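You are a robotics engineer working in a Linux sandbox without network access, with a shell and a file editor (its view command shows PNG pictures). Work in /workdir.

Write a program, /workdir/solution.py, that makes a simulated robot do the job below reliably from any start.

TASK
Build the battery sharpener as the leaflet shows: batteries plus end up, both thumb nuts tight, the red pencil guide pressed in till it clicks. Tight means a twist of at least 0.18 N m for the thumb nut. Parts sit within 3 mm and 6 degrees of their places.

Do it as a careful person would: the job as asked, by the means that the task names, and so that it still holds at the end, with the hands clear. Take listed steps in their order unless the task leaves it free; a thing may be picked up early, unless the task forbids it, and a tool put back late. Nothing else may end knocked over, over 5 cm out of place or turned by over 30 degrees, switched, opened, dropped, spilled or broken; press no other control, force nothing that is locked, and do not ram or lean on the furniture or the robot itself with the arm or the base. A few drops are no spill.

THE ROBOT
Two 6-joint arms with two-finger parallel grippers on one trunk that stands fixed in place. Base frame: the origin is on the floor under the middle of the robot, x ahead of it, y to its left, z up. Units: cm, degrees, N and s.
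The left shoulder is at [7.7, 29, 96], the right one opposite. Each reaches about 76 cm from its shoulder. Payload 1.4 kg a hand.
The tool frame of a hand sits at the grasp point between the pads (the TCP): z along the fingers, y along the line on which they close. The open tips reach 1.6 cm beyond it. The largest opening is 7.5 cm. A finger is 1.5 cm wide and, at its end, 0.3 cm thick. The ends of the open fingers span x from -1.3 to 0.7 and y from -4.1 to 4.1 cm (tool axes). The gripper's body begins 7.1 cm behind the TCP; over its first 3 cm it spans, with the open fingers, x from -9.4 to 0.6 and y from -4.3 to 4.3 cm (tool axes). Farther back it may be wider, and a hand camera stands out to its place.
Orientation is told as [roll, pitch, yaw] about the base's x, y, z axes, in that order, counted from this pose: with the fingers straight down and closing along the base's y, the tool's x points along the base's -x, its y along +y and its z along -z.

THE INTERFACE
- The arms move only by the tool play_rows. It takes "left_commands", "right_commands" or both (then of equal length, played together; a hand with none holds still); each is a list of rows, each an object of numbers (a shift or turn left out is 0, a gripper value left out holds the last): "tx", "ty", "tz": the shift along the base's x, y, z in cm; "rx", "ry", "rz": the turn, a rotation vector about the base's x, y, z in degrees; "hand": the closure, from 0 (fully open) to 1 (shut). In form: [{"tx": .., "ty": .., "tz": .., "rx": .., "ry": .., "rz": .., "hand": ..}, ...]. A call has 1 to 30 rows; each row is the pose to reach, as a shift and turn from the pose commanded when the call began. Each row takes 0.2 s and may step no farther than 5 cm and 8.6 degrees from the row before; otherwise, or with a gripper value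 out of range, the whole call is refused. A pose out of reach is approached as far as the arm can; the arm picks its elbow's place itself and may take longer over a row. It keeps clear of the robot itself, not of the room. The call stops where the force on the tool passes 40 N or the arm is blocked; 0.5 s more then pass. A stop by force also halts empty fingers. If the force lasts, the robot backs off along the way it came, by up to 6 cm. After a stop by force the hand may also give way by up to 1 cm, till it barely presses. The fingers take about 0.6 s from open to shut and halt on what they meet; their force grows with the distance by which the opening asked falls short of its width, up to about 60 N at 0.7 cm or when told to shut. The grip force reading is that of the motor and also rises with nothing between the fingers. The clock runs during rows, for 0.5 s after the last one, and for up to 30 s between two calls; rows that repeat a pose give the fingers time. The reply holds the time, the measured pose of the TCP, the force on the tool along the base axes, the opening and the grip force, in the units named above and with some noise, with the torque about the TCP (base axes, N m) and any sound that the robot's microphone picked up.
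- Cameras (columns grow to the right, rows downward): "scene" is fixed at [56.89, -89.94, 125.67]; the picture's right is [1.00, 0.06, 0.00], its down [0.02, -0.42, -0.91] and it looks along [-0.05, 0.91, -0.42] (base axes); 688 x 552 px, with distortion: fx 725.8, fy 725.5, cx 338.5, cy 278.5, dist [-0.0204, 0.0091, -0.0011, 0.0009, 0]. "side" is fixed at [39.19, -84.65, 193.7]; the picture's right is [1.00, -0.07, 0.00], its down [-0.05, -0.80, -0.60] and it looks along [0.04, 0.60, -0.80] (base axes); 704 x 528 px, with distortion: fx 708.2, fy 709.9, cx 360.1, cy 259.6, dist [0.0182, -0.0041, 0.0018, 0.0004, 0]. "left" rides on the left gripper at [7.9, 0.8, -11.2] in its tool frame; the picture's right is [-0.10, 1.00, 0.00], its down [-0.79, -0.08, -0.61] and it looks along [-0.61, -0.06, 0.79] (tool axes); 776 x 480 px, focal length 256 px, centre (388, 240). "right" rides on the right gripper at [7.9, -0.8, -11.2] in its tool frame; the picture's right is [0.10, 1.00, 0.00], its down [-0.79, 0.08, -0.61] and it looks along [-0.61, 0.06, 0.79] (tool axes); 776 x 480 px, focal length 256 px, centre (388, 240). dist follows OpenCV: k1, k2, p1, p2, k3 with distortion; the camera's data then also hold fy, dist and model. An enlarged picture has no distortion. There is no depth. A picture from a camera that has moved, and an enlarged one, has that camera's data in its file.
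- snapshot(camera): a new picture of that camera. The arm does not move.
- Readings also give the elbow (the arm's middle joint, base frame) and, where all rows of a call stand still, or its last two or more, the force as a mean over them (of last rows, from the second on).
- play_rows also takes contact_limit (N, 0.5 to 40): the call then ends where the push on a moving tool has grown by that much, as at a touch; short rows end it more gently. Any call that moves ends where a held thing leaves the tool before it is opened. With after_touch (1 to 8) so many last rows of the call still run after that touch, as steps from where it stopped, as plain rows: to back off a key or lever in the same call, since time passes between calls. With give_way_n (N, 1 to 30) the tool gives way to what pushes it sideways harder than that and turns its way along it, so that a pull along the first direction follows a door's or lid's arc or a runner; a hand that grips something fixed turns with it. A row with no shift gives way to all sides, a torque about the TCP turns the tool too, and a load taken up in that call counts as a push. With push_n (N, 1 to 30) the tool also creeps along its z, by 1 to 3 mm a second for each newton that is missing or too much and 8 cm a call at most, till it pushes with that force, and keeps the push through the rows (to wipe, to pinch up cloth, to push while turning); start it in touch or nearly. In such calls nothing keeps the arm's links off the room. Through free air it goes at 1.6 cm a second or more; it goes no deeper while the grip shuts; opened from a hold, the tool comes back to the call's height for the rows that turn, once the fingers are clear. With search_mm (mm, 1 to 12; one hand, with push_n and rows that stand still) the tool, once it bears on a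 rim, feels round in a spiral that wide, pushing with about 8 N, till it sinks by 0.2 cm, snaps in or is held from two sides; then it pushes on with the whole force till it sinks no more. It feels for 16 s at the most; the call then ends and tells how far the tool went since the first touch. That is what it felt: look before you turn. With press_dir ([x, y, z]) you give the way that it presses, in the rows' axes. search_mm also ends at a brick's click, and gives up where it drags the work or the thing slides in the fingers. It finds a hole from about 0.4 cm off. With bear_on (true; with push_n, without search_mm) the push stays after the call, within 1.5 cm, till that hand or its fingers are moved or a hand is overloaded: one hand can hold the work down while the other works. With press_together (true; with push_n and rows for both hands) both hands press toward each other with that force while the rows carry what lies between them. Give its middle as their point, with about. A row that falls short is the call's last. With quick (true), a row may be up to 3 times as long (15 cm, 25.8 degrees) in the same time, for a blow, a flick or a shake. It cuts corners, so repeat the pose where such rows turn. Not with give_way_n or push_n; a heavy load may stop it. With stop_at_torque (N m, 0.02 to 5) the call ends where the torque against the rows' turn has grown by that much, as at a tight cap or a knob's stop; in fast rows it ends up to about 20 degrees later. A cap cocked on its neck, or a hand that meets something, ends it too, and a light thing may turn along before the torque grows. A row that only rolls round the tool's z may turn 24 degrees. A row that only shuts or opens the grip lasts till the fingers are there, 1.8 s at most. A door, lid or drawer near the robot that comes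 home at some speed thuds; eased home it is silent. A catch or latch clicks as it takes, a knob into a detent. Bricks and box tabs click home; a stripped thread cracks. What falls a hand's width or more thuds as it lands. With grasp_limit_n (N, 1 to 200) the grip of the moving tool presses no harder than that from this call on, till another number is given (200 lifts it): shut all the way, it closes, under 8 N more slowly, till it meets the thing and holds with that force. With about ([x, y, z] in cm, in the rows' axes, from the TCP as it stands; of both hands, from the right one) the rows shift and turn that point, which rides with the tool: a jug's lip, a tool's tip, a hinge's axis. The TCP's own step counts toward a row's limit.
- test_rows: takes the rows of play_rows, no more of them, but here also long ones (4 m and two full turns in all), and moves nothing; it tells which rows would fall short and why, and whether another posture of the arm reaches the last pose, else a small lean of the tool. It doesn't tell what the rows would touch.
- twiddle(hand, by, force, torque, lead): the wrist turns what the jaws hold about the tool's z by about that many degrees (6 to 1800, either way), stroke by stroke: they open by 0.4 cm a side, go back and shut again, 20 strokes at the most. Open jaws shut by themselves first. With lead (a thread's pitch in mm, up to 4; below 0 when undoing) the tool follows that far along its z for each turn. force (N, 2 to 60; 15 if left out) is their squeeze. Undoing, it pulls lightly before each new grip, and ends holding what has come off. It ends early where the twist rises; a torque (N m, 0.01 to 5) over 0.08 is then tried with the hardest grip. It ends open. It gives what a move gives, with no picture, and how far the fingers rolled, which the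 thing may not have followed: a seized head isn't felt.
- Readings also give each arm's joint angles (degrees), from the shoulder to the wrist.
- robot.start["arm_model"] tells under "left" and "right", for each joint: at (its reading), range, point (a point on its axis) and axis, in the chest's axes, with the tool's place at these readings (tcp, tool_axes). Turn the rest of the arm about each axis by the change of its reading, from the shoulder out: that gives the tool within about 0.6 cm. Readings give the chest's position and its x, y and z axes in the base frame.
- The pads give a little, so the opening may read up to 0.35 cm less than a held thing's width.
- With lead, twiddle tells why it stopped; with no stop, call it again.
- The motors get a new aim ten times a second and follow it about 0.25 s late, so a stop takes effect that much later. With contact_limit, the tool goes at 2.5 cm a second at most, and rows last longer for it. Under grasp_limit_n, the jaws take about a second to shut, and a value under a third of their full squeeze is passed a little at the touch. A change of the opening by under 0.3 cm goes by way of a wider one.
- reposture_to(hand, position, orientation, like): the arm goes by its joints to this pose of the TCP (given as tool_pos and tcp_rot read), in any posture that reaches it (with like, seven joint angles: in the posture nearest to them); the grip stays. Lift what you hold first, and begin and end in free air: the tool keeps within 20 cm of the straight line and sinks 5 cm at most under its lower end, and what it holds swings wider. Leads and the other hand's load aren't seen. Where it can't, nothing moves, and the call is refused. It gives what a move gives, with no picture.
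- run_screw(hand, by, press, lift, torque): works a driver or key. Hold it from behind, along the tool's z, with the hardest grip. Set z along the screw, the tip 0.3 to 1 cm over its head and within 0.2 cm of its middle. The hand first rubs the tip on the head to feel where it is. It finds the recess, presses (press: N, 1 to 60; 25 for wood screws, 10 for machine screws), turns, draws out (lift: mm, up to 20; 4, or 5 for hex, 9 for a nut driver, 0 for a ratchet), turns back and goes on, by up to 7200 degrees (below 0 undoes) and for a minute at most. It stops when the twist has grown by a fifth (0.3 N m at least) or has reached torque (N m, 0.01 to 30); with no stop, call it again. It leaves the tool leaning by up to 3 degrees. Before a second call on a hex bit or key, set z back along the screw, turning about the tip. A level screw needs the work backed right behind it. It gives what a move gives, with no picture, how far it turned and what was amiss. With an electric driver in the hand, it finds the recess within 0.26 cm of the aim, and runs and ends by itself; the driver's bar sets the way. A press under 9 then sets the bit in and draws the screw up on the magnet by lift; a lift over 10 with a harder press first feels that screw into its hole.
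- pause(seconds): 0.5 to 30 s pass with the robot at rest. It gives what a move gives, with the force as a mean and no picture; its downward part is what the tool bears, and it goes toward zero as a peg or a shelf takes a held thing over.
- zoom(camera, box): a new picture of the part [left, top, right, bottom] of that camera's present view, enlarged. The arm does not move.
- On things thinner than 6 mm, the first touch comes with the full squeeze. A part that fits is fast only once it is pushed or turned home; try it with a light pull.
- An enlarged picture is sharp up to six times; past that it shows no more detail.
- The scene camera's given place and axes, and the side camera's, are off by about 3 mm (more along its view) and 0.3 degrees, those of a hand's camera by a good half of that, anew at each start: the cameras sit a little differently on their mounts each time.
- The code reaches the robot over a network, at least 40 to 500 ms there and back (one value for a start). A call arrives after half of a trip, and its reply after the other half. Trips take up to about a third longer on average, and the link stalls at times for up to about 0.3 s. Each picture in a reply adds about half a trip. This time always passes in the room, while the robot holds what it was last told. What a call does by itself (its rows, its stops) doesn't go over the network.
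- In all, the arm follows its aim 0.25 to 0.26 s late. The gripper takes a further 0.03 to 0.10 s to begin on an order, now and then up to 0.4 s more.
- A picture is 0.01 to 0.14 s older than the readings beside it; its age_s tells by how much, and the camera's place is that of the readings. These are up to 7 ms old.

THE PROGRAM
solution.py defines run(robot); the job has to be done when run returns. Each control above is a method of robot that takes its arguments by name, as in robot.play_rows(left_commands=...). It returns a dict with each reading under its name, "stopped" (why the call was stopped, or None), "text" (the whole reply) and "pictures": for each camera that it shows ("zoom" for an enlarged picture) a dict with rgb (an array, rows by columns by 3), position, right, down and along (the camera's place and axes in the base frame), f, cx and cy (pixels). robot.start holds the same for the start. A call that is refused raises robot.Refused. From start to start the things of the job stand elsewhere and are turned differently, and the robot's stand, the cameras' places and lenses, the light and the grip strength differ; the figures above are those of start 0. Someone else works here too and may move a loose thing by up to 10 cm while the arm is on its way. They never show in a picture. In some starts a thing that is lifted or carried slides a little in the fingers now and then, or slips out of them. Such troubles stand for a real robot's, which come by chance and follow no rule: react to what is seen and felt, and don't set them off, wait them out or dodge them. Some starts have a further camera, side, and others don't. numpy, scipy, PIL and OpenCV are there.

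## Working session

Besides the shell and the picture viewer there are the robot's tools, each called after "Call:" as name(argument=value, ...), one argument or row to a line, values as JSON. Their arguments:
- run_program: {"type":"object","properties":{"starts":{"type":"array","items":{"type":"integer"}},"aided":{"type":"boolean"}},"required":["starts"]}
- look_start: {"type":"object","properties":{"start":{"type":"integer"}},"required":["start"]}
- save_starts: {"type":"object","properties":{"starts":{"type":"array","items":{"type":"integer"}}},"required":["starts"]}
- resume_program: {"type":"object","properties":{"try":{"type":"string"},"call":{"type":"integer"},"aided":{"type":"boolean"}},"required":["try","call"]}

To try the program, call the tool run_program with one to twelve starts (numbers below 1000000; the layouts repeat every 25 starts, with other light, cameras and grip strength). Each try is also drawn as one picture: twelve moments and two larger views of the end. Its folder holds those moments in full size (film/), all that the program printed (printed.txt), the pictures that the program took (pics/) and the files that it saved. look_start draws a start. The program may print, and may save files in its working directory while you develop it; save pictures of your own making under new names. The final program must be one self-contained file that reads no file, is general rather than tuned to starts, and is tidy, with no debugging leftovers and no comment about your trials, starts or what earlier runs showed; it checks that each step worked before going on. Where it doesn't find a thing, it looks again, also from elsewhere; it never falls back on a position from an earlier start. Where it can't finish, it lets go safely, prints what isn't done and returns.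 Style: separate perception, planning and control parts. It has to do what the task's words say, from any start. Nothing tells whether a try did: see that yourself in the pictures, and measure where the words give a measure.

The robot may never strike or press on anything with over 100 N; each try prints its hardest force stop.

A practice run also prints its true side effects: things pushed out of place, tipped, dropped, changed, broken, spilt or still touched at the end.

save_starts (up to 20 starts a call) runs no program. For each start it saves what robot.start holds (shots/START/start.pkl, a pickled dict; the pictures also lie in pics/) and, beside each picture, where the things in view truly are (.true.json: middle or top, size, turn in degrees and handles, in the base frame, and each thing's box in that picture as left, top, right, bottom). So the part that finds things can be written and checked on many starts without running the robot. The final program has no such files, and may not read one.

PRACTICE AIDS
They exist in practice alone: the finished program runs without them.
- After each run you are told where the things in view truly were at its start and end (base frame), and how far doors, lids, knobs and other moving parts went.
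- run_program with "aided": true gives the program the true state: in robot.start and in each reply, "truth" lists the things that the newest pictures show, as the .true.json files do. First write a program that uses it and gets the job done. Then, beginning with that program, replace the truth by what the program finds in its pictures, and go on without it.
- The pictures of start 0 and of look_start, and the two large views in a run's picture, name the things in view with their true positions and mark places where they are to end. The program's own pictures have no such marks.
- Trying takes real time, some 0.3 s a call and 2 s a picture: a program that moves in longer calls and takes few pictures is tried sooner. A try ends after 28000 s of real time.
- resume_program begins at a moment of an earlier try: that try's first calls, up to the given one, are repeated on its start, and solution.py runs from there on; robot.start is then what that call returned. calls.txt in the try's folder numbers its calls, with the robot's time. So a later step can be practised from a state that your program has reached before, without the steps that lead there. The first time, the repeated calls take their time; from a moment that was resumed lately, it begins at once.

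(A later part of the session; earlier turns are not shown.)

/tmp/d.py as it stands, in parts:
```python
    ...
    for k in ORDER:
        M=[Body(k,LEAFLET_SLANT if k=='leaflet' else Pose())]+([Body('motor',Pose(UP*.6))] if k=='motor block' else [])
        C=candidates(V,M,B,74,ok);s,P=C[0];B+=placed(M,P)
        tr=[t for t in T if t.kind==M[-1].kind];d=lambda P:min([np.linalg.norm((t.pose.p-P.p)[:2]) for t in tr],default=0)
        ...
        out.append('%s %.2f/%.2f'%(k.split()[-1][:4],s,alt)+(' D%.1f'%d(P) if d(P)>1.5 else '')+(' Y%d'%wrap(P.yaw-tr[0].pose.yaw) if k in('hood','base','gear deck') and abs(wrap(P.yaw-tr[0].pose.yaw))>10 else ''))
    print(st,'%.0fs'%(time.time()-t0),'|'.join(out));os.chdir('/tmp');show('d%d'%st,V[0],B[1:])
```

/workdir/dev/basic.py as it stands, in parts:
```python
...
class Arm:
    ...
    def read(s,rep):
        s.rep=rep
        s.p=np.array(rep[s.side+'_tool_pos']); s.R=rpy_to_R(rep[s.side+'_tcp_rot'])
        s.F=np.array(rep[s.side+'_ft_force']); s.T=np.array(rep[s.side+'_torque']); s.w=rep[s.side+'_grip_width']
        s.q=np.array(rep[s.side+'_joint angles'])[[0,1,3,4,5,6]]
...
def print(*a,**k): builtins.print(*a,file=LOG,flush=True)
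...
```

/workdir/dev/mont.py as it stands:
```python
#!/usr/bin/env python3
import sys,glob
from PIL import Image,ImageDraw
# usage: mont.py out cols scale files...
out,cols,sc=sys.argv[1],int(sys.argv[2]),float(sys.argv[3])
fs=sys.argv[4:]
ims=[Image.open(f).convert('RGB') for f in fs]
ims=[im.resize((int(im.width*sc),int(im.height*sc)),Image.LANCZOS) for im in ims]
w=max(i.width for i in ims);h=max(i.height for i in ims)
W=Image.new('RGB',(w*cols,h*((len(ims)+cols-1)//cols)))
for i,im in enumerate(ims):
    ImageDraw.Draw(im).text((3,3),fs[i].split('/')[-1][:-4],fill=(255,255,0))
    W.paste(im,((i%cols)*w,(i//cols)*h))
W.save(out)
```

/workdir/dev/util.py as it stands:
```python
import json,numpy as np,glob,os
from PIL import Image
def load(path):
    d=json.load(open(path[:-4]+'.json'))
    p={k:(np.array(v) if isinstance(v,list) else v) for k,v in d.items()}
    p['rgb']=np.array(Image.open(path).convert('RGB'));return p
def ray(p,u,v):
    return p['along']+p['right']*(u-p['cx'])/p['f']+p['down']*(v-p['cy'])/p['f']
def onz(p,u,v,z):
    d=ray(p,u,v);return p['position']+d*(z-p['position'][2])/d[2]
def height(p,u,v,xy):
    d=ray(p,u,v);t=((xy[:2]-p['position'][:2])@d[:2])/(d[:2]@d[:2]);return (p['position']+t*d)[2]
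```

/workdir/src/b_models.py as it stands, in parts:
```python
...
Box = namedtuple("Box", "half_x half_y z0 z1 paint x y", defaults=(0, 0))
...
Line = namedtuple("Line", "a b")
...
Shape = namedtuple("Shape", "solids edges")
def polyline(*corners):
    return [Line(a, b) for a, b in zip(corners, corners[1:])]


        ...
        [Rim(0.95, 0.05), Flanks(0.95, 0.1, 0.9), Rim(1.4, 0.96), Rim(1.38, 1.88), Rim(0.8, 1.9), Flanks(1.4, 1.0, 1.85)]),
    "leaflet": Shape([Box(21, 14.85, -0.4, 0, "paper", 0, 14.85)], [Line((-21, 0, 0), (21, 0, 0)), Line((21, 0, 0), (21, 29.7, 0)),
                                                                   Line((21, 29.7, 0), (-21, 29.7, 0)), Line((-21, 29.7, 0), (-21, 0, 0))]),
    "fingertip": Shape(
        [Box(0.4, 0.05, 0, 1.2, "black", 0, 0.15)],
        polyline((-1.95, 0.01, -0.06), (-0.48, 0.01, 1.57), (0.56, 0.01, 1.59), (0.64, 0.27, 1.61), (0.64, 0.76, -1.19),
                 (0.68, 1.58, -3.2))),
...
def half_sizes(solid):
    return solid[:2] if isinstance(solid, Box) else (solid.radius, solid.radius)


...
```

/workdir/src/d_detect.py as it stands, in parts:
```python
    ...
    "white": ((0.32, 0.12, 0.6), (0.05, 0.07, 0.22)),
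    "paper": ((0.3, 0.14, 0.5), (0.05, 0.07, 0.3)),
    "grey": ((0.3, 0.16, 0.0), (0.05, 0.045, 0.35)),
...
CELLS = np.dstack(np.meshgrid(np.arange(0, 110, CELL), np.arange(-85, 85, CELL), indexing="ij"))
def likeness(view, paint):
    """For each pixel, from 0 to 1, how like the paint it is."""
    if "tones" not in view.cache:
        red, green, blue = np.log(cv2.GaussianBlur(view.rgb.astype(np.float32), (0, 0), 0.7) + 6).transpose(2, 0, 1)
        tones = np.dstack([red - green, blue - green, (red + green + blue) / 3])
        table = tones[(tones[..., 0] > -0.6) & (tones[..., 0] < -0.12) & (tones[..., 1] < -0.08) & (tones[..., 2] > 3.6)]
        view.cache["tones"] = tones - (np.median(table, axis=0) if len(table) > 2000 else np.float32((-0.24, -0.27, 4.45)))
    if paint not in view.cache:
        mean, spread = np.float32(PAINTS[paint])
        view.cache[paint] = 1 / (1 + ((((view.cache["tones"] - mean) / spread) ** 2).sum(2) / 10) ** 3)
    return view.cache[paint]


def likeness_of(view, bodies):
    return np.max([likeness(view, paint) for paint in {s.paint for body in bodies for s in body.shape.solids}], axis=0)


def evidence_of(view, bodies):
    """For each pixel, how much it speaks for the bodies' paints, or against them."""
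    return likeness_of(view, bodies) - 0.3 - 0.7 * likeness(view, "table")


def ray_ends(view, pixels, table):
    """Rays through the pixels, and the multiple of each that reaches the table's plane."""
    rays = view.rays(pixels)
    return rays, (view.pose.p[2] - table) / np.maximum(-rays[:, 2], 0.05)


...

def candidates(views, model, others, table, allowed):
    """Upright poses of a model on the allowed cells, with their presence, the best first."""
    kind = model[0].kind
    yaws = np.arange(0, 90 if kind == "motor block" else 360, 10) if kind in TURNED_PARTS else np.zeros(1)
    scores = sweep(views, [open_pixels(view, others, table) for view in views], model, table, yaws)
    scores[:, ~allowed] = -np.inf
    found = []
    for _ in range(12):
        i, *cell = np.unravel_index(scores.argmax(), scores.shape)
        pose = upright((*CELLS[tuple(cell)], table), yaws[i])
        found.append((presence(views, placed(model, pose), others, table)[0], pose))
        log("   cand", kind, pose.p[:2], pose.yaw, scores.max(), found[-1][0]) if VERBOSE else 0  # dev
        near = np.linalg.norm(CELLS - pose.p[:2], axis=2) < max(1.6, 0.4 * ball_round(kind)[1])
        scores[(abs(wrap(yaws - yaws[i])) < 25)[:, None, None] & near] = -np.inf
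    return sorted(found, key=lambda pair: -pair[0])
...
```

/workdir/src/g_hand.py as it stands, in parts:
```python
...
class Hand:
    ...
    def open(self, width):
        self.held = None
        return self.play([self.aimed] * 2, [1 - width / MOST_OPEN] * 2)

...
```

View /tmp/a.png

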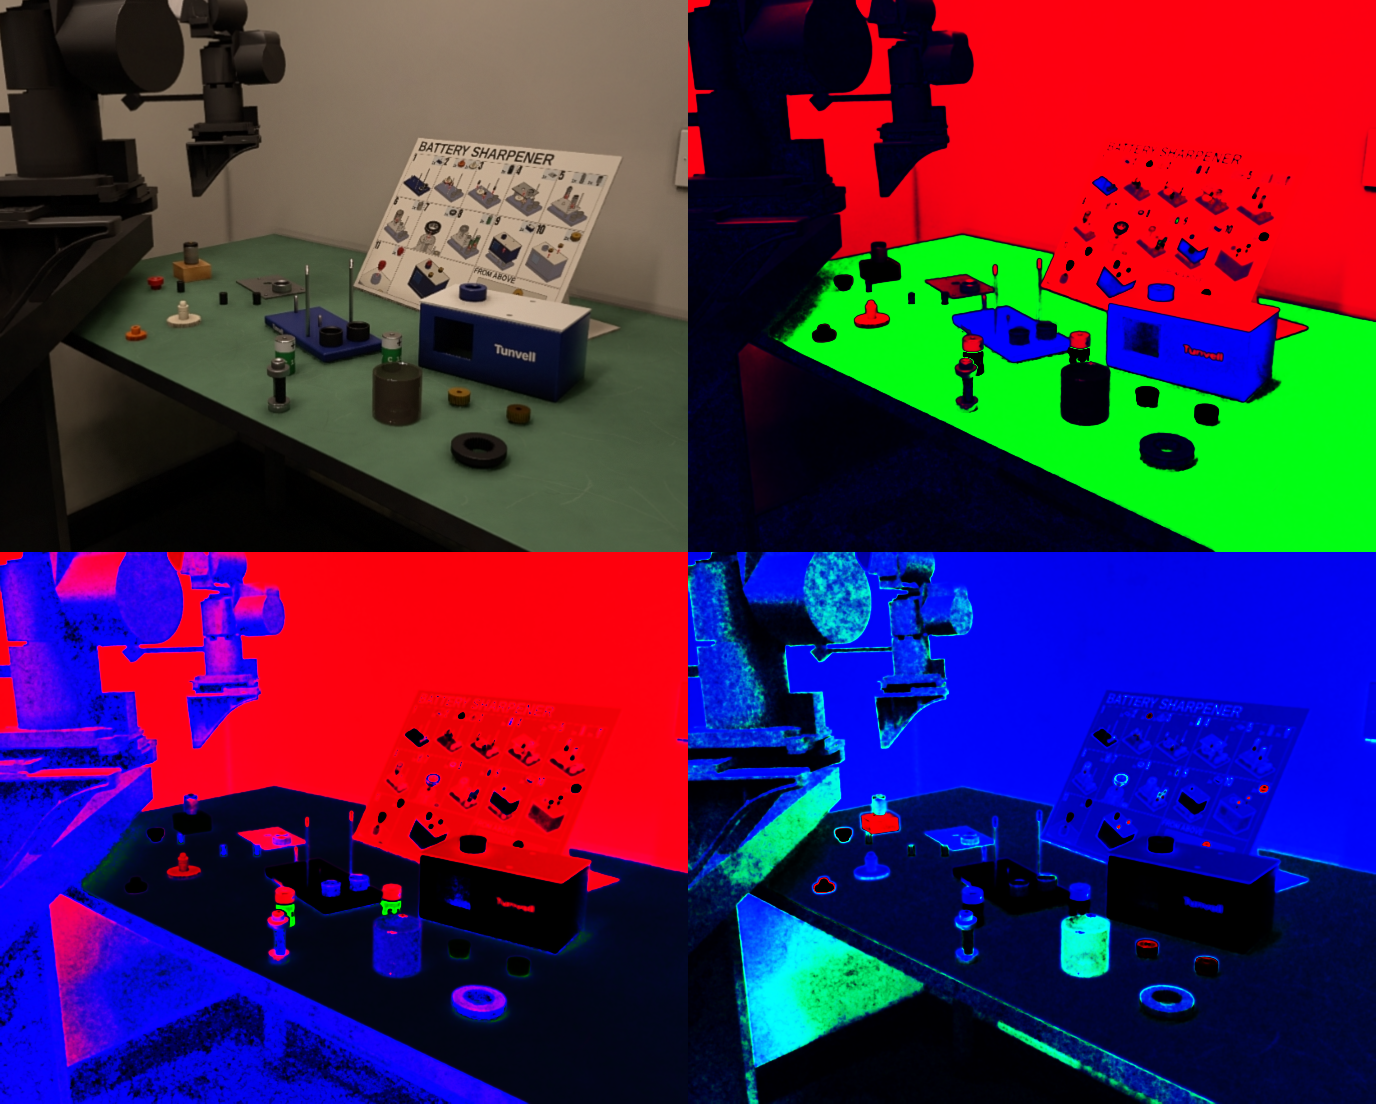

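```bash
cd /workdir; python3 - <<'E'
s=open('src/d_detect.py').read()
s=s.replace('''        view.cache[paint] = 1 / (1 + ((((view.cache["tones"] - mean) / spread) ** 2).sum(2) / 10) ** 3)
''','''        like = 1 / (1 + ((((view.cache["tones"] - mean) / spread) ** 2).sum(2) / 10) ** 3)
        if paint == "print":  # paper is told from a wall by what is printed on it
            light = view.cache["tones"][..., 2]
            marks = np.clip(cv2.morphologyEx(light, cv2.MORPH_BLACKHAT, np.ones((7, 7))) - 0.08, 0, 0.2)
            like = like * np.minimum(1, 150 * cv2.blur(marks * like, (25, 25)))
        view.cache[paint] = like
''').replace('"paper": ((0.3, 0.14, 0.5), (0.05, 0.07, 0.3))','"print": ((0.3, 0.14, 0.35), (0.06, 0.08, 0.4))')
a=s.index('def likeness_of');b=s.index('def ray_ends')
s=s[:a]+'''def evidence_of(view, bodies):
    """For each pixel, how much it speaks for the bodies' paints, above all the first, or against them."""
    likes = [likeness(view, paint) for paint in dict.fromkeys(s.paint for body in bodies for s in body.shape.solids)]
    return np.maximum(likes[0], 0.5 * np.max(likes, axis=0)) - 0.3 - 0.7 * likeness(view, "table")


'''+s[b:]
s=s.replace('def candidates(views, model, others, table, allowed):','def candidates(views, model, others, table, edges):')
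s=s.replace('''    scores[:, ~allowed] = -np.inf
''','''    scores[:, (CELLS @ edges[:, :2].T + edges[:, 2]).max(2) > 0.5 - min(4.0, *half_sizes(model[0].shape.solids[0]))] = -np.inf
''')
open('src/d_detect.py','w').write(s)
s=open('src/b_models.py').read()
s=s.replace('''    "leaflet": Shape([Box(21, 14.85, -0.4, 0, "paper", 0, 14.85)], [Line((-21, 0, 0), (21, 0, 0)), Line((21, 0, 0), (21, 29.7, 0)),
                                                                   Line((21, 29.7, 0), (-21, 29.7, 0)), Line((-21, 29.7, 0), (-21, 0, 0))]),
''','''    "leaflet": Shape(
        [Box(21, 14.85, -0.4, 0, "print", 0, 14.85)],
        polyline((-21, 0, 0), (21, 0, 0), (21, 29.7, 0), (-21, 29.7, 0), (-21, 0, 0))),
    "leaflet's foot": Shape([Box(21, 8, 0, 0.3, "white", 0, 8.5)], []),
''')
open('src/b_models.py','w').write(s)
E
sed -i "s/C=candidates(V,M,B,74,ok)/C=candidates(V,M,B,74,E)/; s/if k=='motor block' else \[\])/if k=='motor block' else [])/; s/s,P=C\[0\];B+=placed(M,P)/s,P=C[0];B+=placed(M,P)+([Body(\"leaflet's foot\",P)] if k=='leaflet' else [])/; s/V\[0\],B\[1:\]/V[0],[b for b in B if b.shape.edges]/" /tmp/d.py; rm -rf /tmp/ov; (python3 /tmp/d.py scene 0 1 2 3 4 5 > /tmp/o1 & python3 /tmp/d.py scene 6 7 8 9 10 11 12 >/tmp/o2; wait); cat /tmp/o1 /tmp/o2 | python3 -c "
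import sys
for l in sys.stdin: print('|'.join(x for i,x in enumerate(l.strip().split('|')) if i<3 or ' Y' in x or (' D' in x and float(x.split(' D')[1].split()[0])>2.5)))"; python3 dev/mont.py /tmp/a.png 3 0.75 /tmp/ov/*_d{0,1,2,3,4,5,7,8,9}.jpg
```

```text
0 17s hood 0.73/0.61 D1.5|base 0.61/0.53|leaf 0.63/0.59|head 0.52/0.52 D83.7
1 16s hood 0.53/0.53 D35.3|base 0.48/0.48 D32.0 Y83|leaf 0.67/0.50|head 0.54/0.54 D53.9|spac 0.54/0.54 D60.4|spac 0.51/0.51 D45.7|spac 0.53/0.53 D61.2
2 15s hood 0.61/0.54 D2.5 Y-55|base 0.55/0.51 Y-11|leaf 0.52/0.52|gear 0.76/0.69 D3.2|batt 0.75/0.60 D3.1|head 0.51/0.51 D73.3|gear 0.58/0.58 D49.8|spac 0.53/0.53 D29.7|spac 0.47/0.47 D48.9|spac 0.40/0.40 D42.7
3 16s hood 0.68/0.63|base 0.61/0.54|leaf 0.63/0.61|deck 0.67/0.67 D54.8|gear 0.60/0.60 D89.7|gear 0.65/0.65 D47.6|head 0.55/0.55 D43.3|spac 0.56/0.56 D7.4|spac 0.49/0.49 D9.5|spac 0.49/0.49 D12.6
4 14s hood 0.66/0.62 D2.7|base 0.61/0.53|leaf 0.63/0.57|head 0.56/0.56 D67.9|spac 0.72/0.72 D25.0
5 14s hood 0.65/0.62 D2.2|base 0.63/0.59|leaf 0.65/0.58|head 0.52/0.52 D83.7|spac 0.49/0.49 D24.4
6 17s hood 0.73/0.51 D2.4|base 0.61/0.52|leaf 0.63/0.62|head 0.58/0.58 D29.5
7 15s hood 0.70/0.63 D3.1|base 0.63/0.50 D3.0|leaf 0.61/0.59|head 0.51/0.51 D69.1|spac 0.69/0.65 D3.6|spac 0.73/0.66 D3.0
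8 14s hood 0.66/0.00|base 0.48/0.45 Y18|leaf 0.60/0.59|head 0.51/0.51 D86.2|spac 0.74/0.68 D3.0
9 14s hood 0.68/0.62 D2.6|base 0.66/0.52 D1.6|leaf 0.65/0.57|head 0.52/0.52 D68.0|gear 0.70/0.62 D3.1|spac 0.69/0.69 D33.8
10 15s hood 0.67/0.59|base 0.65/0.56|leaf 0.64/0.53|batt 0.47/0.47 D26.6|head 0.53/0.53 D63.4
11 14s hood 0.53/0.53 D5.5|base 0.68/0.56|leaf 0.64/0.60|gear 0.71/0.63 D2.7|batt 0.46/0.46 D67.5|batt 0.47/0.47 D67.2|head 0.51/0.51 D70.2|spac 0.69/0.69 D31.5
12 15s hood 0.73/0.67|base 0.64/0.54 D2.5|leaf 0.60/0.59|deck 0.73/0.57 D2.7|bloc 0.60/0.60 D4.6|gear 0.57/0.57 D50.6|head 0.52/0.52 D71.8|spac 0.73/0.67 D3.0|spac 0.71/0.67 D2.6
```

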